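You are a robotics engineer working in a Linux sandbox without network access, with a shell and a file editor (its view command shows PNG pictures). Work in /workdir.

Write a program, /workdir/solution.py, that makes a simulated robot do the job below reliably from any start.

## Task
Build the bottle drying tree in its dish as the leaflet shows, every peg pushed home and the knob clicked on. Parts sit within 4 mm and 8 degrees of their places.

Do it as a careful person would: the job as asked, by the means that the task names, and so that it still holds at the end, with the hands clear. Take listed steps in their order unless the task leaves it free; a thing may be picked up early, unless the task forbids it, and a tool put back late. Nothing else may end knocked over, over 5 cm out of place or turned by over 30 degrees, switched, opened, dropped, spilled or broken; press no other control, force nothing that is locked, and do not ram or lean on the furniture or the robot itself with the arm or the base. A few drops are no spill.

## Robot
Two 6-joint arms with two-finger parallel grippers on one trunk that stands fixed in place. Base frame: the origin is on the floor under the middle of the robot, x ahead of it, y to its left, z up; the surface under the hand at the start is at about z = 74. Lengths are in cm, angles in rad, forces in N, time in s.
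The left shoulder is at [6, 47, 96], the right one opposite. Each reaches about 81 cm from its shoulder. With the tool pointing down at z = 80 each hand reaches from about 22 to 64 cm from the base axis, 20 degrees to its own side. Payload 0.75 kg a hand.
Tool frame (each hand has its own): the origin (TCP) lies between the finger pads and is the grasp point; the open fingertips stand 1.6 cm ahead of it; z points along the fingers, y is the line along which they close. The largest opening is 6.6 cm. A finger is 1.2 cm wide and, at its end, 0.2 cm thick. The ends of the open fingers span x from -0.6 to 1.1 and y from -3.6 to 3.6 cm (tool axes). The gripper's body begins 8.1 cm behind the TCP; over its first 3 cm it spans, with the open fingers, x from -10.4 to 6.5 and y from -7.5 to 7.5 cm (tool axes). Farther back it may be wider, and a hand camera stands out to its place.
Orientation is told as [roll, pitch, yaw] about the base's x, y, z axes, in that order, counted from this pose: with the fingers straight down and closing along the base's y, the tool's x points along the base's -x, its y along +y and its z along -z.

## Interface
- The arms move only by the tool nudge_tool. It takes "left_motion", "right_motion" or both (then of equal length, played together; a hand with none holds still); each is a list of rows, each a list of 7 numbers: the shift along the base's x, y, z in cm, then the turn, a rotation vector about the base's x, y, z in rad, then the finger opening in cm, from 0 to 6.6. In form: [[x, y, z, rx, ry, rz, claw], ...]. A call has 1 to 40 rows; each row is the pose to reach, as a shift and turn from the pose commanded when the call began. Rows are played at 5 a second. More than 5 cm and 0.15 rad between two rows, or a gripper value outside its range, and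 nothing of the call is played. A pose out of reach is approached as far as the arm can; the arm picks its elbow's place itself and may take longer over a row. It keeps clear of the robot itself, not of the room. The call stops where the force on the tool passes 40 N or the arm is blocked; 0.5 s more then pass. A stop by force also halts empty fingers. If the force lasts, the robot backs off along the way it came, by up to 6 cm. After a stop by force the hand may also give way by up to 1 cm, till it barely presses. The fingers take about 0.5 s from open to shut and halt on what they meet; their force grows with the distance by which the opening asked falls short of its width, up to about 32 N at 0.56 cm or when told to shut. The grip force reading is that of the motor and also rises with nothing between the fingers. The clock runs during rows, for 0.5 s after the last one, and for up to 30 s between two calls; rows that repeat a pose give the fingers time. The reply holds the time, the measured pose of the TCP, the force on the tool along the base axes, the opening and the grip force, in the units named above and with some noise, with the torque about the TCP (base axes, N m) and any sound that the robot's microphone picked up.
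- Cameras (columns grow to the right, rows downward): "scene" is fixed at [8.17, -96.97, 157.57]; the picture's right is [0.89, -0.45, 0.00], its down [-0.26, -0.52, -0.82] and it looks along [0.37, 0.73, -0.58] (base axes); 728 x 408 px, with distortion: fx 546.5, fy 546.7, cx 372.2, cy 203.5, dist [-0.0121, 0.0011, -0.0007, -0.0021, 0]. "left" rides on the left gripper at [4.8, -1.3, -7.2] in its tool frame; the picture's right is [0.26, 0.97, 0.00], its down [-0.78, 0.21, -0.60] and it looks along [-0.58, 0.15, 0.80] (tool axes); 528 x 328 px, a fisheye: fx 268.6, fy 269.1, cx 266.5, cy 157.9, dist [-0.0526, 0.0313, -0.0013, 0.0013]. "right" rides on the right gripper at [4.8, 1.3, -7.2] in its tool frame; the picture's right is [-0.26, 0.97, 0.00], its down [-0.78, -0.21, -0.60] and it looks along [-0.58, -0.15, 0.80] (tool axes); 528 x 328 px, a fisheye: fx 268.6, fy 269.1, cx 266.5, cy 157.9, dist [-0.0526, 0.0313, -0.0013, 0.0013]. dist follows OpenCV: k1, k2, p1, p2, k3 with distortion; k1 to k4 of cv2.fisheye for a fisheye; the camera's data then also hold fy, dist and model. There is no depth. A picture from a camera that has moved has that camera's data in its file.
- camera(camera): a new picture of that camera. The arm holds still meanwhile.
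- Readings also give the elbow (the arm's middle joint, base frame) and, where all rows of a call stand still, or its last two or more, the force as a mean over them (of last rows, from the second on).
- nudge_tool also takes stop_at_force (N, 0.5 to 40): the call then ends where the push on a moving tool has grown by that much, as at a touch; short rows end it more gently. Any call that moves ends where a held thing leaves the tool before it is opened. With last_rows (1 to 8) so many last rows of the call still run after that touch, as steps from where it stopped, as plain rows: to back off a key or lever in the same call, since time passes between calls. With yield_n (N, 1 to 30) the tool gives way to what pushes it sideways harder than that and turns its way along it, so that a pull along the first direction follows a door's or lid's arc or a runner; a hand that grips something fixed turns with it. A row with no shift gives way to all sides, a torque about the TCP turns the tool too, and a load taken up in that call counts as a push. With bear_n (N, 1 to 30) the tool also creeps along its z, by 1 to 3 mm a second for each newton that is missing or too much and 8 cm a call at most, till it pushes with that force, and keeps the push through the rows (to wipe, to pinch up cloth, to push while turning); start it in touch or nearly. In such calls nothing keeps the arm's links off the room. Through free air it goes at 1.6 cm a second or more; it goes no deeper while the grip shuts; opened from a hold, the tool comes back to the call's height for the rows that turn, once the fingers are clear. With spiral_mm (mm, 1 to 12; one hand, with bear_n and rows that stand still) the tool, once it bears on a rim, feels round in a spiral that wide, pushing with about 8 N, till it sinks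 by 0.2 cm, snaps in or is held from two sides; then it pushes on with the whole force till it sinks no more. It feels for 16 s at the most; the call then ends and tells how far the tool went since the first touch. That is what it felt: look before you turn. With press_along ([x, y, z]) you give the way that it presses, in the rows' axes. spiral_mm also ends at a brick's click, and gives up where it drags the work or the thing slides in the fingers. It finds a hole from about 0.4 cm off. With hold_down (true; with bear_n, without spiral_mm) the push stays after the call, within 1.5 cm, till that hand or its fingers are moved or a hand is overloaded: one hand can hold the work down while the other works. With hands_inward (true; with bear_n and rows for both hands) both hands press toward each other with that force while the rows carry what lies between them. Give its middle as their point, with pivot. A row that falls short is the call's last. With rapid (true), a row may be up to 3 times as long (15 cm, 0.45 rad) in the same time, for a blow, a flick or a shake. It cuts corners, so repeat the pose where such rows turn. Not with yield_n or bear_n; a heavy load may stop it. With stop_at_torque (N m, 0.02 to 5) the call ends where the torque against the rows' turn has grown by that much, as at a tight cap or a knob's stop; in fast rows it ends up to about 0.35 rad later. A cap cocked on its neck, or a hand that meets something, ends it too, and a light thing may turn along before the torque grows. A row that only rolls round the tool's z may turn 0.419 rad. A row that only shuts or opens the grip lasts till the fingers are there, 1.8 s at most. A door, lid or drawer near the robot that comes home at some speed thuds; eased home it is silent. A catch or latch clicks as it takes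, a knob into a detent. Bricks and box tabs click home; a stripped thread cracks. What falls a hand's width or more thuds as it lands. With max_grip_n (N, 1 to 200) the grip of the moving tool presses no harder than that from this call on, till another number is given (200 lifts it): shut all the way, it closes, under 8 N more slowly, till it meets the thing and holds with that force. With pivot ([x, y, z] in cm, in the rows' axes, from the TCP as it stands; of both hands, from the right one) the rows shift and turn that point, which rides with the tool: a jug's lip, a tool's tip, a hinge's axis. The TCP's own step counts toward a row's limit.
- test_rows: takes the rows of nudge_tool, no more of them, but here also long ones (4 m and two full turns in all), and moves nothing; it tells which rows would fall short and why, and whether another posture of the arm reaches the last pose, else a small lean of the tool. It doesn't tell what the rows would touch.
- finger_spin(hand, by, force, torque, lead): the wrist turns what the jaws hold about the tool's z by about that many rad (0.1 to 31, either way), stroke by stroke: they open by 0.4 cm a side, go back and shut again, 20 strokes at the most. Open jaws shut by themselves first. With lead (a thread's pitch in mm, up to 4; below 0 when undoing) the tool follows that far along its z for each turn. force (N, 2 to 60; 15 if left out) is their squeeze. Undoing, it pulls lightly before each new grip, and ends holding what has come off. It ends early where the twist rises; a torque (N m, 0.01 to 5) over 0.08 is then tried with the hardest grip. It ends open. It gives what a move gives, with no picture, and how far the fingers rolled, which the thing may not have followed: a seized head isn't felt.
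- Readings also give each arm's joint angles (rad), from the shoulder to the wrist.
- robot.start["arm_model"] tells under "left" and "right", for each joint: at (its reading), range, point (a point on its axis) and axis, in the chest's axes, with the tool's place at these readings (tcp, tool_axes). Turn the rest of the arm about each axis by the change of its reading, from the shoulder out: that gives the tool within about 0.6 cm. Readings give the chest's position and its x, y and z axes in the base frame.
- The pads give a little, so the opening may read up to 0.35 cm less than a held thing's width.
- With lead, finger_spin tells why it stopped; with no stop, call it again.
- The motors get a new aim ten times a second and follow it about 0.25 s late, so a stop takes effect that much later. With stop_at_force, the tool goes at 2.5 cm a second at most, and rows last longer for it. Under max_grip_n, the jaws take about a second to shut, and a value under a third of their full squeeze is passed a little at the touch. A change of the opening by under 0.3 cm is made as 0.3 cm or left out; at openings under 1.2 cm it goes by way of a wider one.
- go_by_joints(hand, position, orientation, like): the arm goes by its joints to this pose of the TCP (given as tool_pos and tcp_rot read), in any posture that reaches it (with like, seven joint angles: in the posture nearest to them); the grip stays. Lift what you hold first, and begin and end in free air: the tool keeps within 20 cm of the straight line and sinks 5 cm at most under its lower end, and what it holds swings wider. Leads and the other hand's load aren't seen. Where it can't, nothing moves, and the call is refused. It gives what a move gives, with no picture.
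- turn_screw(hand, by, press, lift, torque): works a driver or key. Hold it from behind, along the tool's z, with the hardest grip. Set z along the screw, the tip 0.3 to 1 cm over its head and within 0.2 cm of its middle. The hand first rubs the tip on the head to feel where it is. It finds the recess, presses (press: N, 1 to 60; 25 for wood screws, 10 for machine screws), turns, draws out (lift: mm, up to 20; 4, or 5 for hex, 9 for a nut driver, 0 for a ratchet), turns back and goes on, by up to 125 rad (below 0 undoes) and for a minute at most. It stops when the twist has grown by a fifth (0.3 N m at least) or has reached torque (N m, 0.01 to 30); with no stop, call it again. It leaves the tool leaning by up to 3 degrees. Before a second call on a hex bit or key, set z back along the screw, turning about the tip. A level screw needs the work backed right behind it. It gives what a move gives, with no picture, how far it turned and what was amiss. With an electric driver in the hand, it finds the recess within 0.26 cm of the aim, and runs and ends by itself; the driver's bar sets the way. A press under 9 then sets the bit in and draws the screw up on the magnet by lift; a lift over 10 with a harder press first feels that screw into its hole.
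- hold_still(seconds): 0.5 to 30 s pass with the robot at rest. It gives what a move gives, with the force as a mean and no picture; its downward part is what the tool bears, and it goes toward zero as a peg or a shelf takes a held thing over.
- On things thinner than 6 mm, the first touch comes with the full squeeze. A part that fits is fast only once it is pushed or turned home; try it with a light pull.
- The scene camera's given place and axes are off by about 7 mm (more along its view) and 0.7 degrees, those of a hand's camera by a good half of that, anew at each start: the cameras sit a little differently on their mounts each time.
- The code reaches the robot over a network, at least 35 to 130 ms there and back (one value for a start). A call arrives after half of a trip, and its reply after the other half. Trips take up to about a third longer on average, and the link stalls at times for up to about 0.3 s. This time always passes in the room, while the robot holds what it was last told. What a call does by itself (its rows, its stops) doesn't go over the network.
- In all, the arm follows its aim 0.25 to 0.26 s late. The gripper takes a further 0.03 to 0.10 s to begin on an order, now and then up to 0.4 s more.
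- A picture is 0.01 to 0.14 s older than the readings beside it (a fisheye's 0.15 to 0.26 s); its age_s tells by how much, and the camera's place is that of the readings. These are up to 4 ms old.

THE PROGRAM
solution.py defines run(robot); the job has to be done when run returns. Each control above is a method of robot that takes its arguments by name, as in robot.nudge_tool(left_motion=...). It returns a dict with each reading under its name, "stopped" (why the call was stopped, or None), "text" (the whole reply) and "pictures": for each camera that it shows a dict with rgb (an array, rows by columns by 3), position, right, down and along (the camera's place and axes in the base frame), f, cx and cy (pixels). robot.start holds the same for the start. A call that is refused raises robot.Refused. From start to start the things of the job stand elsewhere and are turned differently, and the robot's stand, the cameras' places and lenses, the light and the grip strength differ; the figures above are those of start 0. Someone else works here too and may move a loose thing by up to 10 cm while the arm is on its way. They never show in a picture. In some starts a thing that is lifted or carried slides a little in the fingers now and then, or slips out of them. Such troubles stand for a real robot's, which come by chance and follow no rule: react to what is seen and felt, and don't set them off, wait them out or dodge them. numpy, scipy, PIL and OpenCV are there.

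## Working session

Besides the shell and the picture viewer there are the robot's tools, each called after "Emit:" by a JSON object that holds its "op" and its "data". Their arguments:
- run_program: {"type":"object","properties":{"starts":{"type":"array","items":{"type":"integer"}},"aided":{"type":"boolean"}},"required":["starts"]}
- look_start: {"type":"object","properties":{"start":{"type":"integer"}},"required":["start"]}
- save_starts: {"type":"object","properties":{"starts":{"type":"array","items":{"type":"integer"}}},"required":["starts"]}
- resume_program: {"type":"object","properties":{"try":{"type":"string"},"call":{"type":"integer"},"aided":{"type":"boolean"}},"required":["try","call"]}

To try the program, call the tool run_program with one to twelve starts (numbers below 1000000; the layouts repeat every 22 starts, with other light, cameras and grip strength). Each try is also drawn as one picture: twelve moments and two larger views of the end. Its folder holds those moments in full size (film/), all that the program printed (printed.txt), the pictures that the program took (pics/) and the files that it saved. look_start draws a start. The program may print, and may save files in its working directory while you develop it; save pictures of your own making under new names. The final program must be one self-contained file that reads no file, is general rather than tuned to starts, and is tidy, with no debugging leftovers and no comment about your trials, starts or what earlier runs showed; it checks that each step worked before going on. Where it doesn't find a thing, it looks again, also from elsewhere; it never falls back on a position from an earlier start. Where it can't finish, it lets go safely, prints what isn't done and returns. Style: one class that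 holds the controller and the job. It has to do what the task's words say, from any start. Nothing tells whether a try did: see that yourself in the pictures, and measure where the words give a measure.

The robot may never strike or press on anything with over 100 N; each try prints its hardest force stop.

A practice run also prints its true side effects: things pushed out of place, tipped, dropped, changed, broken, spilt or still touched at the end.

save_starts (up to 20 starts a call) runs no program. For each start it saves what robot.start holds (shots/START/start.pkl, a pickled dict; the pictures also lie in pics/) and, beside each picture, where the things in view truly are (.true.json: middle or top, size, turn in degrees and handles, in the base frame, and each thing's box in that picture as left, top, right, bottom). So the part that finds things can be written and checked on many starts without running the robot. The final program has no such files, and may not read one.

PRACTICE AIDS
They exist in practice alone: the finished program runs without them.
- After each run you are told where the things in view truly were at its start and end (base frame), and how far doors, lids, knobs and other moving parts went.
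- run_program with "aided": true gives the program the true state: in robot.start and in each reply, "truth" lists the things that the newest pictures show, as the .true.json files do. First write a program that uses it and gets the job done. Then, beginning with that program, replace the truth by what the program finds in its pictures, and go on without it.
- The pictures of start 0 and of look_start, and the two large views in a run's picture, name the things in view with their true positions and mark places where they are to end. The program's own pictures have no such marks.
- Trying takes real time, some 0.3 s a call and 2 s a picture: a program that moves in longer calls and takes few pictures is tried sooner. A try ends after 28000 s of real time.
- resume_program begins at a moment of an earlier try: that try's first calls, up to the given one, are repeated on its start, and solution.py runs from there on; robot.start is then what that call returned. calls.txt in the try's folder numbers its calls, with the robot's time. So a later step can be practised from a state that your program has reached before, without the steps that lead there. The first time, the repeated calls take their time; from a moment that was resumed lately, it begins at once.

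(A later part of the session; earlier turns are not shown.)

```bash
cd /workdir; cat runs/013*/dev.txt | grep -v "track . peg" | cut -c1-170 | tail -n 92
```

```text
[79 118]   hover miss [0.28 0.14 0.05] [ 0.06 -0.09 -0.23]
[80 120] F=0 rel [-0.1  -0.07  1.87] [-0.38  0.   -0.04] lag [ -1. -11.  -9.  -0.   0.   3.] F [-2.1, 2.3, -0.2] 1.49
[81 121] F=0 rel [-0.12 -0.02  1.51] [-0.27  0.05  0.07] lag [ -1. -10.  -5.   2.  -3.  -1.] F [1.4, -1.5, 1.0] 1.49
[82 122] F=0 rel [-0.12  0.03  1.25] [-0.14  0.02  0.1 ] lag [-1. -8. -4.  2. -3. -1.] F [0.5, 0.0, 1.2] 1.49
[83 123] F=0 rel [-0.17 -0.06  0.87] [-0.23  0.1   0.23] lag [ -1.  -7. -11.   3.   1.  -3.] F [1.7, -1.5, 1.7] 1.49
[84 124] F=0 rel [-0.18  0.    0.51] [-0.39  0.1   0.21] lag [ -0. -12.  -0.   3.  -7.  -4.] F [-0.7, -0.4, 0.5] 1.49
[85 126] F=0 rel [-0.16  0.04  0.24] [-0.14  0.04  0.15] lag [-0. -8. -4.  2. -2. -1.] F [-0.2, -0.8, 0.8] 1.49
[86 127] F=0 rel [-0.13  0.12  0.17] [0.01 0.04 0.19] lag [-1. -7. -0.  3. -5. -3.] F [0.7, 0.9, 4.9] 1.49
[87 128] F=3 rel [-0.12  0.19  0.16] [0.21 0.   0.34] lag [-1.  1.  3.  0.  0. -6.] F [1.9, -1.1, 12.2] 1.49
[88 129] F=6 rel [-0.11  0.19  0.16] [ 0.29 -0.07  0.34] lag [-1. 10.  4. -4.  5. -4.] F [-1.8, 1.2, 10.7] 1.49
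[89 131] relaxed rel [-0.17  0.02  0.28] [-0.27  0.07  0.18] lag [  4. -21. -11.   1.  -8.   6.] F [-2.4, 2.6, -2.8] 1.49
[92 135]   track l dish 42 True n 157 sh 0.98 su 0.8 [37.   -0.99 74.99] yaw -89.8 tilt 0.1 d [-0. -0. -0.]
[92 135]   track l hub 48 True n 408 sh 0.79 su 0.6 [36.96 -0.96 83.03] yaw -135.2 tilt 0.5 d [ 0.03  0.05 -0.07]
[96 142]   track l hub 108 True n 332 sh 0.72 su 3.3 [23.45 18.89 75.  ] yaw 14.7 tilt 0.0 d [0.01 0.01 0.  ]
[98 144]   track l hub 108 True n 495 sh 0.75 su 3.2 [23.45 18.89 75.  ] yaw 14.7 tilt 0.0 d [-0.  0. -0.]
[103 155] miss [-0.   -0.    0.   -0.   -0.09  0.08]
[104 155]   track l hub 108 True n 500 sh 0.73 su 10.1 [23.45 18.9  75.  ] yaw 14.7 tilt 0.1 d [0. 0. 0.]
[105 156] gripped left [23.42 19.06 82.3 ] lag [ -6.  -5.  -5.  14.   3. -11.] F [-0.4, -0.7, 6.4] w 1.47 33.3
[106 156]   load n 429 sh 0.72 su 1.4 [ 1.95 -0.11  7.  ] [-16.25   0.68 -54.94] tw [ 0.37 -0.35 -0.37 -0.03  0.02 -0.03]
[108 161] lifted left [23.29 19.22 94.53] lag [  6. -19. -23.  -1.  -1.  -1.] F [-0.3, 0.6, -2.8] w 1.47 33.0
[109 161]   load n 430 sh 0.75 su 2.1 [ 1.93 -0.12  7.  ] [-16.06   0.77 -55.  ] tw [ 0.53 -0.55 -0.15 -0.05  0.01 -0.03]
[113 167]   load n 428 sh 0.73 su 1.3 [ 1.95 -0.13  7.04] [-16.41   0.82 -54.9 ] tw [ 0.54 -0.19 -0.26 -0.03  0.    0.01]
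[113 167]   track l dish 42 False n 159 sh 0.48 su 2.7 [37.   -1.   74.99] yaw -89.8 tilt 0.1 d [0. 0. 0.]
[113 167]   track l hub 48 True n 54 sh 0.72 su 0.6 [36.94 -1.01 83.  ] yaw -135.1 tilt 0.6 d [-0.01 -0.01 -0.02]
[113 167]   hover miss [-0.36 -0.73  0.19] [ 0.01 -0.04 -1.16]
[116 172]   load n 428 sh 0.75 su 1.5 [ 1.96 -0.13  7.04] [-16.55   0.86 -54.85] tw [ 0.57 -0.04 -0.29 -0.02  0.    0.02]
[116 172]   track l dish 42 False n 158 sh 0.54 su 2.6 [37.   -1.   74.99] yaw -89.8 tilt 0.1 d [0. 0. 0.]
[116 172]   track l hub 48 True n 50 sh 0.76 su 2.2 [36.94 -1.02 82.97] yaw -135.2 tilt 0.4 d [ 0.   -0.01 -0.03]
[116 172]   hover miss [-0.53 -0.17 -0.06] [ 0.04 -0.04  0.08]
[117 173] F=0 rel [0.01 0.01 1.23] [0.28 0.31 0.09] lag [ -4. -26.  -1.  -1.  -3.   7.] F [2.3, -4.8, 0.5] 1.47
[118 174] F=0 rel [0.01 0.02 0.38] [0.2  0.23 0.13] lag [ -4. -24.  -4.   0.  -1.   5.] F [3.1, -4.3, 0.7] 1.47
[119 175] F=0 rel [ 0.12 -0.06  0.21] [-0.42 -0.19  0.24] lag [ -4. -13.  -3.   1.   0.   4.] F [1.8, -3.6, 6.3] 1.47
[120 176] F=3 rel [ 0.12 -0.06  0.21] [-0.58 -0.2   0.22] lag [-3. -3.  1.  2.  2.  5.] F [0.2, 0.2, 7.5] 1.47
[121 178] F=6 rel [ 0.13 -0.07  0.21] [-0.74 -0.29  0.21] lag [-3.  7.  0.  4. 10.  5.] F [0.4, -1.9, 12.2] 1.47
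[122 179] relaxed rel [ 0.13 -0.12  0.25] [-0.86 -0.18  0.22] lag [  1. -30.  -7.   0.  -2.   2.] F [0.9, -1.3, -0.9] 1.47
[125 183]   track l hub 108 True n 409 sh 0.74 su 1.2 [36.98 -1.08 88.34] yaw -0.2 tilt 0.8 d [ 0.05 -0.02 -0.01]
[138 207] miss [-0.   -0.    0.    0.01 -0.05 -0.11]
[140 208] gripped right [ 34.61 -29.32  80.03] lag [ 4. -5.  4.  3. -6. -4.] F [0.7, -0.6, 5.6] w 1.04 32.6
[141 208]   load n 160 sh 0.87 su 4.8 [ 0.13 -0.06  5.05] [  0.22   0.58 -57.3 ] tw [ 0.58 -0.35 -0.02 -0.13 -0.02 -0.07]
[143 213] lifted right [ 34.49 -29.51  92.33] lag [ -1. -22. -16.   1.  -7.   2.] F [-1.0, 0.1, -3.1] w 1.04 32.9
[144 213]   load n 88 sh 0.70 su 3.8 [0.16 0.   5.04] [  0.36   0.16 -57.3 ] tw [ 0.17 -0.49 -0.04 -0.11  0.05 -0.09]
[148 219]   load n 91 sh 0.74 su 4.7 [ 0.15 -0.03  5.05] [ -0.02   0.3  -57.3 ] tw [ 0.3  -0.11 -0.05 -0.12  0.02 -0.08]
[148 219]   track r hub 48 True n 206 sh 0.92 su 1.1 [36.93 -1.01 82.98] yaw -135.2 tilt 0.5 d [-0.    0.01  0.01]
[148 219]   track r hub 108 True n 220 sh 0.78 su 1.0 [36.94 -1.07 88.37] yaw -0.1 tilt 0.9 d [-0.03  0.01  0.03]
[148 219]   hover miss [ 0.85  0.44 -0.12] [ 0.03  0.12 -0.98]
[151 224]   load n 88 sh 0.78 su 4.0 [ 0.16 -0.02  5.05] [  0.09   0.2  -57.3 ] tw [ 0.23 -0.3  -0.05 -0.12  0.03 -0.08]
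[151 224]   track r hub 48 True n 223 sh 0.91 su 0.7 [36.94 -1.02 82.94] yaw -135.2 tilt 0.6 d [ 0.   -0.   -0.01]
[151 224]   track r hub 108 True n 214 sh 0.78 su 0.7 [36.94 -1.1  88.38] yaw -0.1 tilt 0.9 d [-0.   -0.02  0.01]
[151 224]   hover miss [ 0.02  0.   -0.12] [ 0.04  0.01 -0.01]
[154 228]   load n 88 sh 0.73 su 4.1 [ 0.16 -0.02  5.06] [  0.06   0.19 -57.3 ] tw [ 0.23 -0.29 -0.06 -0.12  0.03 -0.07]
[154 228]   track r hub 48 True n 228 sh 0.95 su 0.8 [36.94 -1.03 82.93] yaw -135.2 tilt 0.7 d [-0. -0. -0.]
[154 228]   track r hub 108 True n 207 sh 0.81 su 0.5 [36.94 -1.1  88.38] yaw -0.1 tilt 0.8 d [-0.   -0.    0.01]
[154 228]   hover miss [-0.03  0.14  0.25] [-0.03  0.    0.09]
[154 228] checkpoint hover
[155 229] F=0 rel [0.04 0.01 2.05] [-0.    0.2   0.16] lag [  7.  -7. -19.   5.  -6.   1.] F [-3.4, -2.4, -0.2] 1.04
[156 230] F=0 rel [0.04 0.01 1.82] [0.06 0.15 0.07] lag [  6.  -5. -20.   5.  -5.  -1.] F [-3.3, -2.8, -0.1] 1.04
[157 232] F=0 rel [-0.05  0.2   1.69] [0.17 0.21 0.19] lag [  7.  -5. -15.   7.  -8.  -3.] F [-2.6, -4.1, 0.2] 1.04
[158 233] F=3 rel [-0.21  0.26  1.51] [0.28 0.48 0.14] lag [ 13.  -2. -11.  -0.  -7.   0.] F [-2.4, -3.1, 3.2] 1.04
[159 233]   load n 85 sh 0.78 su 0.9 [ 0.15 -0.02  5.03] [  0.31   0.21 -57.3 ] tw [ 0.24 -0.55  0.   -0.13  0.03 -0.1 ]
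[159 233]   track r hub 48 True n 196 sh 0.94 su 0.5 [36.91 -0.83 82.95] yaw -134.9 tilt 0.3 d [-0.02  0.19  0.02]
[159 233]   track r hub 108 True n 205 sh 0.85 su 0.8 [36.9  -0.77 88.4 ] yaw 0.9 tilt 0.7 d [-0.04  0.33  0.03]
[159 233]   track r dish 42 False n 38 sh 0.97 su 0.3 [37.01 -1.   74.99] yaw -89.7 tilt 0.0 d [0. 0. 0.]
[160 234] F=6 rel [-0.3   0.25  1.31] [0.62 0.6  0.1 ] lag [ 18.   5. -12.  -1.  -1.  -2.] F [-1.5, -4.5, 5.1] 1.04
[161 235] F=9 rel [-0.5   0.21  1.06] [0.37 0.71 0.27] lag [23.  8. -5.  2. -6. -5.] F [-1.4, -4.8, 7.8] 1.04
[162 237] F=9 rel [-0.52  0.21  0.77] [0.42 0.81 0.09] lag [23.  8. -6. -2. -5. -5.] F [-1.8, -5.7, 8.9] 1.04
[163 238] F=9 rel [-0.54  0.36  0.54] [0.5  0.89 0.13] lag [25.  6. -2. -3. -7. -4.] F [-2.5, -6.8, 9.7] 1.04
[164 238]   load n 65 sh 0.51 su 3.9 [-0.01  0.05  5.05] [ -0.05  -0.02 -57.3 ] tw [ 0.02 -0.18 -0.04 -0.29  0.09 -0.07]
[164 238]   track r hub 48 True n 174 sh 0.95 su 7.6 [36.88 -0.4  82.97] yaw -134.9 tilt 4.6 d [-0.03  0.46  0.03]
[164 238]   track r hub 108 True n 160 sh 0.87 su 5.1 [36.87  0.07 88.48] yaw 0.2 tilt 1.1 d [-0.03  0.86  0.08]
[164 238]   track r dish 42 False n 38 sh 1.00 su 0.4 [37.01 -1.   74.99] yaw -89.7 tilt 0.0 d [0. 0. 0.]
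[165 239] F=9 rel [-0.72  0.43  0.41] [0.21 0.63 0.17] lag [25. 11. -4.  1. -7. -8.] F [-1.9, -6.0, 9.9] 1.04
[166 240] F=12 rel [-0.78  0.42  0.21] [0.15 0.54 0.55] lag [30. 13.  1.  4. -5. -6.] F [-1.4, -8.0, 11.2] 1.04
[167 242] F=15 rel [-1.    0.52 -0.07] [0.39 0.71 0.37] lag [34. 17.  4. -2. -0. -9.] F [-1.9, -9.4, 13.9] 1.04
[168 243] F=15 rel [-0.97  0.54 -0.19] [0.35 0.59 0.45] lag [ 36.  21.   4.   4.  -3. -12.] F [-2.4, -11.2, 14.4] 1.06
[169 243]   load n 116 sh 0.43 su 9.3 [0.72 0.03 5.2 ] [  0.81  -0.22 -57.29] tw [-0.18 -1.02  0.06  0.44  0.08  0.08]
[169 243]   track r hub 48 True n 190 sh 0.88 su 8.0 [36.86 -0.06 82.98] yaw -135.1 tilt 9.2 d [-0.01  0.38  0.04]
[169 243]   track r hub 108 True n 123 sh 0.78 su 6.4 [36.8   0.67 88.61] yaw 0.1 tilt 3.0 d [-0.07  0.61  0.14]
[169 243]   track r dish 42 False n 32 sh 1.00 su 1.0 [37.01 -1.   74.99] yaw -89.7 tilt 0.0 d [0. 0. 0.]
[170 244] F=18 rel [-0.39  0.13 -0.49] [0.85 1.52 0.45] lag [45. 26.  5. -2. -2. -5.] F [-1.9, -12.0, 16.8] 1.04
[171 246] F=21 rel [-0.48  0.03 -0.75] [0.51 1.64 0.45] lag [51. 26. 11. -1. -7. -8.] F [-1.7, -11.6, 17.7] 1.06
[172 247] F=21 rel [-0.56  0.04 -0.88] [0.67 1.66 0.45] lag [51. 31.  7. -3. -5. -7.] F [-1.3, -12.4, 18.8] 1.04
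[173 248] F=24 rel [-0.74  0.26 -1.03] [1.25 1.58 0.69] lag [54. 37.  9. -6.  7. -6.] F [-0.8, -14.2, 20.8] 1.04
[174 248]   load n 116 sh 0.44 su 7.4 [0.7  0.12 5.38] [ -3.57  -1.17 -57.18] tw [-1.14  3.37  0.1   0.43  0.16  0.26]
[174 248]   track r hub 48 True n 202 sh 0.89 su 1.1 [36.8   0.11 82.94] yaw -135.2 tilt 10.7 d [-0.04  0.23  0.01]
[174 248]   track r hub 108 True n 123 sh 0.78 su 1.1 [36.71  1.13 88.6 ] yaw 0.4 tilt 3.3 d [-0.09  0.46 -0.  ]
[174 248]   track r dish 42 False n 27 sh 0.96 su 0.7 [37.01 -1.   74.99] yaw -89.7 tilt 0.0 d [0. 0. 0.]
[175 249] F=27 rel [-0.97  0.21 -1.28] [-2.12 -1.18  0.88] lag [61. 45.  9. -8.  8. -3.] F [-0.6, -15.1, 25.3] 1.04
[177 251]   load n 51 sh 0.76 su 6.0 [-0.16  0.03  4.85] [  1.31  -0.89 -57.28] tw [-0.86 -1.49 -0.11 -0.43  0.08 -0.27]
[177 251]   track r hub 48 True n 210 sh 0.87 su 1.5 [36.88 -0.05 83.02] yaw -135.4 tilt 10.2 d [ 0.07 -0.15  0.07]
[177 251]   track r hub 108 True n 153 sh 0.86 su 0.9 [36.85  0.99 88.6 ] yaw 0.0 tilt 4.0 d [ 0.15 -0.13  0.01]
[177 251]   track r dish 42 False n 21 sh 1.00 su 0.7 [37.01 -1.   74.99] yaw -89.7 tilt 0.0 d [0. 0. 0.]
[177 251] checkpoint pushed
```

```bash
cd /workdir && ls && cat build.sh && wc -l src/*.py xl.py x5.py
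```

```text
__pycache__
base.py
build.sh
cal1.py
cal2.py
cal3.py
cal4.pkl
cal4.py
cal5.py
cal6.py
cal7.py
cal8.py
cal9.py
e1.py
e2.py
e3.py
geo.py
kin.py
ov.py
pics
runs
shots
solution.py
src
start0
t1.py
v
vis.py
x1.py
x2.py
x3.py
x4.py
x5.py
xl.py
#!/bin/bash
cd /workdir; if [ -z "$1" ]; then cat src/[0-9]*.py src/zz_run.py > solution.py; else cat src/[0-9]*.py src/dev.py "$@" > solution.py; fi; python3 -m py_compile solution.py
  200 src/00_head.py
  205 src/10_arms.py
  332 src/20_eyes.py
   64 src/dev.py
   52 xl.py
   24 x5.py
  877 total
```

```bash
cd /workdir && cat src/00_head.py src/10_arms.py
```

```text
"""Builds the bottle drying tree: three hubs with four pegs each, the cup and the knob.

Lengths are in cm, angles in rad and forces in N. Poses are 4 x 4 matrices in the base frame.
"""
from types import SimpleNamespace as Record

import cv2
import numpy as np
from scipy.spatial.transform import Rotation

HANDS = ("left", "right")
UP = np.array([0.0, 0.0, 1.0])
FINGERS_DOWN = np.diag([-1.0, 1.0, -1.0])
QUARTER = np.pi / 2

# The arms.
JOINT_SIGN = {"left": -1.0, "right": 1.0}
UPPER_ARM = np.array([5.955, 0.0, 30.0])
FOREARM = 30.0
HAND_LENGTH = 19.97
WRIST_REACH = 60.3
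JOINT_LOW = np.array([-3.05, -1.81, 0.04, -3.05, 0.12, -3.05])
JOINT_HIGH = np.array([3.05, 1.22, 3.1, 3.05, 2.19, 3.05])
DEAD_BAND = np.array([0.006, 0.012, 0.010, 0.002, 0.005, 0.006])
STIFFNESS = np.array([7000, 26000, 22000, 3000, 7500, 2000])
OPEN = 6.6

# The kit.
BOARD = 75.0
POST_HALF = 0.8
POST_HEIGHT = 1.62
DISH_SEAT = 2.6
HUB_SEAT = 5.38
SOCKET_SLANT = 0.715
SOCKET_MOUTH = np.array([3.21, 0.0, 3.42])
PEG_LENGTH = 8.2
PEG_COLLAR = 2.3
SOCKET_DEPTH = 1.9


def unit(v):
    v = np.asarray(v, float)
    return v / np.linalg.norm(v)


def sideways(vector, direction):
    return np.linalg.norm(np.cross(vector, direction))


def turn(vector):
    return cv2.Rodrigues(np.asarray(vector, float))[0]


def turn_of(matrix):
    return Rotation.from_matrix(matrix).as_rotvec()


def about_y(angle):
    c, s = np.cos(angle), np.sin(angle)
    return np.array([[c, 0.0, s], [0.0, 1.0, 0.0], [-s, 0.0, c]])


def about_z(angle):
    c, s = np.cos(angle), np.sin(angle)
    return np.array([[c, -s, 0.0], [s, c, 0.0], [0.0, 0.0, 1.0]])


def pose(rotation=np.eye(3), place=(0.0, 0.0, 0.0)):
    frame = np.eye(4)
    frame[:3, :3], frame[:3, 3] = rotation, place
    return frame


def inverse(frame):
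    return pose(frame[:3, :3].T, -frame[:3, :3].T @ frame[:3, 3])


def carry(frame, points):
    return np.asarray(points, float) @ frame[:3, :3].T + frame[:3, 3]


def shifted(frame, shift):
    return pose(frame[:3, :3], frame[:3, 3] + shift)


def nudged(frame, twist):
    """The frame turned about its own origin by twist[:3] and shifted by twist[3:]."""
    return pose(turn(twist[:3]) @ frame[:3, :3], frame[:3, 3] + twist[3:])


def twist_between(start, end):
    return np.r_[turn_of(end[:3, :3] @ start[:3, :3].T), end[:3, 3] - start[:3, 3]]


def heading(frame):
    return np.arctan2(frame[1, 0], frame[0, 0])


def wrapped(angle, period=2 * np.pi):
    return (angle + period / 2) % period - period / 2


def hand_turn(yaw, lean=0.0):
    """Fingers down, then leant to point outwards along the heading yaw."""
    return about_z(yaw) @ about_y(-lean) @ FINGERS_DOWN


def lathe(profile, rings, outlines, frame=np.eye(4)):
    """A solid of revolution; rings and outlines number the corners and sides that show as edges."""
    profile = np.array(profile, float)
    low = profile[:, 1].min() - 0.1
    polygon = np.vstack([profile, profile[::-1] * [-1, 1]])
    cells = np.round((polygon + [0.2, -low]) * 50).astype(np.int32)
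    section = np.zeros((cells[:, 1].max() + 5, cells[:, 0].max() + 5), np.uint8)
    cv2.fillPoly(section, [cells], 1)
    section = cv2.erode(section, np.ones((3, 3), np.uint8))[:, 10:] > 0
    return Record(round=True, profile=profile, rings=rings, outlines=outlines, frame=frame,
                  low=low, section=section)


def square_post(height, yaw):
    return Record(round=False, frame=pose(about_z(yaw), UP * height))


def contains(solid, points):
    x, y, z = np.moveaxis(carry(inverse(solid.frame), points), -1, 0)
    if solid.round:
        rows, columns = solid.section.shape
        return solid.section[np.clip(((z - solid.low) * 50 + 0.5).astype(int), 0, rows - 1),
                             np.minimum((np.hypot(x, y) * 50 + 0.5).astype(int), columns - 1)]
    side = np.maximum(abs(x), abs(y))
    return ((side < POST_HALF - 0.02) & (z > -0.1) & (z < POST_HEIGHT - 0.02)
            & (side + z < POST_HALF + POST_HEIGHT - 0.18))


def edges(solid, eye, step):
    """Points on the creases of a solid and on its outline from the eye, with their tangents."""
    eye = carry(inverse(solid.frame), eye)
    points, tangents = [], []

    def line(a, b, tangent):
        count = max(1, int(np.linalg.norm(b - a) / step))
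        points.append(a + (np.arange(count)[:, None] + 0.5) / count * (b - a))
        tangents.append(np.tile(tangent, (count, 1)))

    if solid.round:
        for r, z in solid.profile[list(solid.rings)]:
            a = np.linspace(0, 2 * np.pi, int(np.clip(2 * np.pi * r / step, 10, 140)), endpoint=False)
            points.append(np.c_[r * np.cos(a), r * np.sin(a), np.full(len(a), z)])
            tangents.append(np.c_[-np.sin(a), np.cos(a), np.zeros(len(a))])
        for k in solid.outlines:
            (r0, z0), (r1, z1) = solid.profile[k:k + 2]
            out, up = unit([z1 - z0, r0 - r1])
            cosine = (out * r0 + up * (z0 - eye[2])) / (out * np.hypot(*eye[:2]) + 1e-9)
            if abs(cosine) < 0.97:
                for side in (-1, 1):
                    spin = about_z(np.arctan2(eye[1], eye[0]) + side * np.arccos(cosine))
                    line(spin @ [r0, 0, z0], spin @ [r1, 0, z1], spin @ [-up, 0, out])
    else:
        h, top, neck = POST_HALF, POST_HALF - 0.15, POST_HEIGHT - 0.15
        for k in range(4):
            spin = about_z(k * QUARTER)
            for a, b in (([h, -h, 0], [h, h, 0]), ([h, h, 0], [h, h, neck]),
                         ([h, -h, neck], [h, h, neck]),
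                         ([top, -top, POST_HEIGHT], [top, top, POST_HEIGHT])):
                line(spin @ a, spin @ b, unit(spin @ b - spin @ a))
    if not points:
        return np.zeros((0, 3)), np.zeros((0, 3))
    return carry(solid.frame, np.vstack(points)), np.vstack(tangents) @ solid.frame[:3, :3].T


def socket_frame(k):
    """The mouth of a hub's socket in the hub's frame, z pointing out of it."""
    return pose(about_z(k * QUARTER)) @ pose(about_y(SOCKET_SLANT), SOCKET_MOUTH)


def dome(radius, rise, height, first, count):
    return [(radius * np.cos(a), height + rise * np.sin(a)) for a in np.linspace(first, QUARTER, count)]


SHAPES = {
    "dish": [lathe([(0, 0), (8.6, 0), (9.48, 2.31), (8.96, 2.31), (8.05, 0.79), (3.0, 0.79), (2.03, DISH_SEAT),
                    (0, DISH_SEAT)], (2, 3, 4, 5, 6), (1, 5)), square_post(DISH_SEAT, 0.0)],
    "hub": [lathe([(0, 0), (1.7, 0), (1.7, HUB_SEAT - 0.03), (0, HUB_SEAT - 0.03)], (1, 2), (1,)),
            square_post(HUB_SEAT, QUARTER / 2)]
           + [lathe([(0, -3), (0.92, -3), (0.92, 0), (0.61, 0), (0.61, -2), (0, -2)], (2, 3), (1,),
                    socket_frame(k)) for k in range(4)],
    "peg": [lathe([(0, 0), (0.56, 0), (0.56, PEG_COLLAR), (0.85, PEG_COLLAR), (0.85, 2.6), (0.59, 2.6)]
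                  + dome(0.59, 0.59, PEG_LENGTH - 0.59, 0, 7), (1, 3, 4), (1, 5, 6, 7, 8, 9, 10))],
    "holder": [lathe([(0.7, 0), (1.07, 0), (1.07, 1.55), (0.7, 1.55), (0.7, 0)], (1, 2), (1,))],
    "cup": [lathe([(0, 0), (1.7, 0), (1.7, 1.9), (2.7, 2.0), (2.98, 3.78), (2.72, 3.78), (2.48, 2.22), (0.49, 2.22),
                   (0.49, 4.7), (0.4, 4.8), (0, 4.8)], (1, 4, 5, 6, 7, 9), (1, 3, 7))],
    "knob": [lathe([(0, 0), (0.99, 0), (0.99, 1.37)] + dome(1.5, 1.255, 2.31, -0.85, 21), (1,),
                   (1, *range(3, 22)))],
}

# Seeing.
WOBBLE = 0.002
SIGHT_STEPS = np.r_[0.08, 0.16, 0.26, np.arange(0.4, 4, 0.14), np.arange(4, 14, 0.3)]
BOUNDS = {"dish": (1.5, 9.5), "hub": (3.5, 4.2), "peg": (4.1, 4.3), "cup": (2.6, 3.4), "knob": (1.9, 2.2)}


class Trouble(Exception):
    """A step that did not work."""


class TreeBuilder:
    """Controls both arms, keeps track of the parts, and does the job."""

    def __init__(self, robot):
        self.robot = robot
        self.reading = robot.start
        self.heard = ""
        self.parts = []
        self.arms = {hand: self.new_arm(hand, 21 * k) for k, hand in enumerate(HANDS)}
        spread = np.r_[0.012, 0.015, 0.02, 0.035, 0.035, 0.035, [WOBBLE] * 6, [0.006] * 3, [0.4] * 3, 0.3, 0.3, 0.5]
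        self.doubt = np.diag(np.tile(spread, 2) ** 2)

    def new_arm(self, hand, slot):
        """errors: joint offsets, their passing wobble, the camera's turn and shift, the base's shift."""
        start = self.robot.start
        shoulder = np.add(start["chest position"], start["arm_model"][hand]["point"][1])
        tool = self.read_pose(hand)
        return Record(name=hand, slot=slot, shoulder=shoulder, sign=JOINT_SIGN[hand], aim=tool,
                      mount=inverse(tool) @ self.given_camera(start["pictures"][hand]),
                      errors=np.zeros(21), seen_at=None, trim=np.zeros(6), opening=OPEN, load=None)

    def other(self, arm):
        return self.arms["left" if arm.name == "right" else "right"]

    # ---------------------------------------------------------------- kinematics

    @staticmethod
    def chain(arm, q):
        """The tool's pose, and each joint's axis and a point on it."""
        waist = about_z(arm.sign * q[0])
        upper = waist @ about_y(q[1])
        fore = upper @ about_y(q[2])
        roll = fore @ about_z(arm.sign * q[3])
        hand = roll @ about_y(q[4])
        elbow = arm.shoulder + upper @ UPPER_ARM
        wrist = elbow + FOREARM * fore[:, 2]
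        tool = pose(hand @ about_z(arm.sign * q[5]), wrist + HAND_LENGTH * hand[:, 2])
        axes = np.array([arm.sign * UP, waist[:, 1], waist[:, 1], arm.sign * fore[:, 2], roll[:, 1],
                         arm.sign * hand[:, 2]])
        return tool, axes, np.array([arm.shoulder, arm.shoulder, elbow, wrist, wrist, wrist])

    def jacobian(self, arm, q, point=None):
        """Turn and shift of a point of the tool for each joint's motion."""
        tool, axes, pivots = self.chain(arm, q)
        point = tool[:3, 3] if point is None else point
        return np.vstack([axes.T, np.cross(axes, point - pivots).T])

    @staticmethod
    def solve(arm, tool):
        """Joint angles for a pose, elbow up; a pose beyond reach gives the stretched arm."""
        wrist = tool[:3, 3] - HAND_LENGTH * tool[:3, 2] - arm.shoulder
        upper, kink = np.linalg.norm(UPPER_ARM), np.arctan2(UPPER_ARM[0], UPPER_ARM[2])
        bend = np.arccos(np.clip((wrist @ wrist - upper ** 2 - FOREARM ** 2) / (2 * upper * FOREARM), -1, 1))
        waist = np.arctan2(wrist[1], wrist[0])
        lift = (np.arctan2(np.hypot(*wrist[:2]), wrist[2]) - kink
                - np.arctan2(FOREARM * np.sin(bend), upper + FOREARM * np.cos(bend)))
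        rest = (about_z(waist) @ about_y(lift + bend + kink)).T @ tool[:3, :3]
        return np.array([arm.sign * waist, lift, bend + kink, arm.sign * np.arctan2(rest[1, 2], rest[0, 2]),
                         np.arccos(np.clip(rest[2, 2], -1, 1)), arm.sign * np.arctan2(rest[2, 1], -rest[2, 0])])

    def joints_for(self, arm, tool):
        """The joint readings at which the tool truly has this pose."""
        return self.solve(arm, shifted(tool, -arm.errors[18:])) - arm.errors[:6] - arm.errors[6:12]

    def true_tool(self, arm, q):
        return shifted(self.chain(arm, q + arm.errors[:6] + arm.errors[6:12])[0], arm.errors[18:])

    def read_pose(self, hand):
        angles = Rotation.from_euler("xyz", self.reading[hand + "_tcp_rot"]).as_matrix()
        return pose(angles @ FINGERS_DOWN, self.reading[hand + "_tool_pos"])

    def joints(self, arm):
        return self.solve(arm, self.read_pose(arm.name))

    def tool(self, arm):
        return self.true_tool(arm, self.joints(arm))

    def width(self, arm):
        return self.reading[arm.name + "_width"]

    # ---------------------------------------------------------------- motion

    def note(self, reply):
        self.reading = reply
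        self.heard += str(reply.get("heard", ""))

    def play(self, paths, **options):
        """Plays joint aims, given for each hand's name, as rows. False if the call was cut short."""
        count = max(len(path) for path in paths.values())
        for first in range(0, count, 40):
            rows, aims = {}, {}
            for hand, path in paths.items():
                arm, rows[hand + "_motion"] = self.arms[hand], []
                for k in range(first, min(count, first + 40)):
                    aims[hand] = self.chain(arm, path[min(k, len(path) - 1)])[0]
                    twist = twist_between(arm.aim, aims[hand]).tolist()
                    rows[hand + "_motion"].append(twist[3:] + twist[:3] + [float(arm.opening)])
            self.note(self.robot.nudge_tool(**rows, **options))
            for hand in paths:
                self.arms[hand].aim = aims[hand]
            if self.reading["stopped"] or "out of reach" in self.reading["text"]:
                for hand in paths:
                    self.arms[hand].aim = self.read_pose(hand)
                return False
        return True

    def aimed(self, arm):
        return self.solve(arm, arm.aim)

    def between(self, arm, start, end, pace):
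        """Joint aims from start to end, the start left out, with rows of at most pace cm."""
        count = int(abs(end - start).max() / 0.15) + 1
        while True:
            path = [start + (end - start) * k / count for k in range(count + 1)]
            tools = [self.chain(arm, q)[0] for q in path]
            twists = np.array([twist_between(a, b) for a, b in zip(tools, tools[1:])])
            excess = max(np.linalg.norm(twists[:, :3], axis=1).max() * 28,
                         np.linalg.norm(twists[:, 3:], axis=1).max()) / pace
            if excess <= 1:
                return path[1:]
            count = max(count + 1, int(count * excess))

    def through(self, arm, aims, pace=3.5):
        path = [self.aimed(arm)]
        for q in aims:
            path += self.between(arm, path[-1], q, pace)
        if not self.play({arm.name: path[1:] + path[-1:]}):
            raise Trouble("the arm was stopped on its way")

    def lag(self, arm, q, ways):
        """How far the aim must lead joints that move these ways, against friction and weight."""
        tool, _, pivots = self.chain(arm, q)
        outward = about_z(arm.sign * q[0])[:, 0]
        hand = (tool[:3, 3] + pivots[3]) / 2
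        sag = np.array([0, 4.2e-4 * (hand - pivots[1]) @ outward, 2.5e-4 * (hand - pivots[2]) @ outward, 0, 0, 0])
        return DEAD_BAND * ways - sag + arm.trim

    def follow(self, arm, tools):
        """Moves the tool through closely spaced true poses."""
        q, aims = self.joints(arm), []
        stations = [self.joints_for(arm, tool) for tool in tools]
        ways = np.clip((self.aimed(arm) - q - self.lag(arm, q, np.zeros(6))) / DEAD_BAND, -1, 1)
        for previous, q in zip([q] + stations, stations):
            ways = np.clip(ways + (q - previous) / 0.002, -1, 1)
            aims.append(q + self.lag(arm, q, ways))
        self.through(arm, aims)

    def slide(self, arm, goal, step=1.0):
        """Moves the tool to a true pose along a straight line."""
        start = self.tool(arm)
        twist = twist_between(start, goal)
        count = int(max(np.linalg.norm(twist[3:]), 25 * np.linalg.norm(twist[:3])) / step) + 1
        self.follow(arm, [nudged(start, twist * k / count) for k in range(1, count + 1)])

    def rates(self, arm, q, direction):
        """The joints' motion for each cm that the tool goes in a direction."""
        return np.linalg.solve(self.jacobian(arm, q), np.r_[0, 0, 0, direction])

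    def settle(self, arm, goal, direction, tolerance=0.05, tries=4):
        """Brings the tool exactly to a true pose, each joint arriving the way it will go on."""
        q = self.joints_for(arm, goal)
        rates = self.rates(arm, q, direction)
        back = np.sign(rates) * (2.4 * DEAD_BAND + 0.002) + 0.5 * rates
        for _ in range(tries):
            aim = q + self.lag(arm, q, np.sign(rates))
            self.through(arm, [aim - back * share for share in (1, 1, 0.3, 0.15, 0.05, 0)], 2.0)
            arm.trim = np.clip(arm.trim + 0.85 * (q - self.joints(arm)), -0.03, 0.03)
            if sideways(self.tool(arm)[:3, 3] - goal[:3, 3], direction) < tolerance:
                break

    def press(self, arm, goal, direction, push):
        """Aims at a true pose, going in a direction, and pushes on there with a force vector."""
        q = self.joints_for(arm, goal)
        give = self.jacobian(arm, q)[3:].T @ push / STIFFNESS
        aim = q + self.lag(arm, q, np.sign(self.rates(arm, q, direction))) + give
        self.through(arm, [(aim + self.aimed(arm)) / 2, aim], 1.0)

    def relax(self, arm):
        """Ends a push without pulling."""
        q = self.joints(arm)
        aim = q + self.lag(arm, q, np.zeros(6))
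        self.through(arm, [(aim + self.aimed(arm)) / 2, aim], 1.0)

    def grip(self, arm, opening, force=200):
        arm.opening = opening
        self.play({arm.name: [self.aimed(arm)] * 2}, max_grip_n=force)
        return self.width(arm)

    def take_aim(self, arm):
        """Makes the commanded pose known by sending the arm to where it is."""
        q = self.joints(arm)
        aim = self.chain(arm, q + self.lag(arm, q, np.zeros(6)))[0]
        angles = Rotation.from_matrix(aim[:3, :3] @ FINGERS_DOWN).as_euler("xyz")
        try:
            self.note(self.robot.go_by_joints(hand=arm.name, position=aim[:3, 3].tolist(),
                                              orientation=angles.tolist(), like=np.insert(q, 2, 0).tolist()))
            arm.aim = aim
        except self.robot.Refused:
            pass
```

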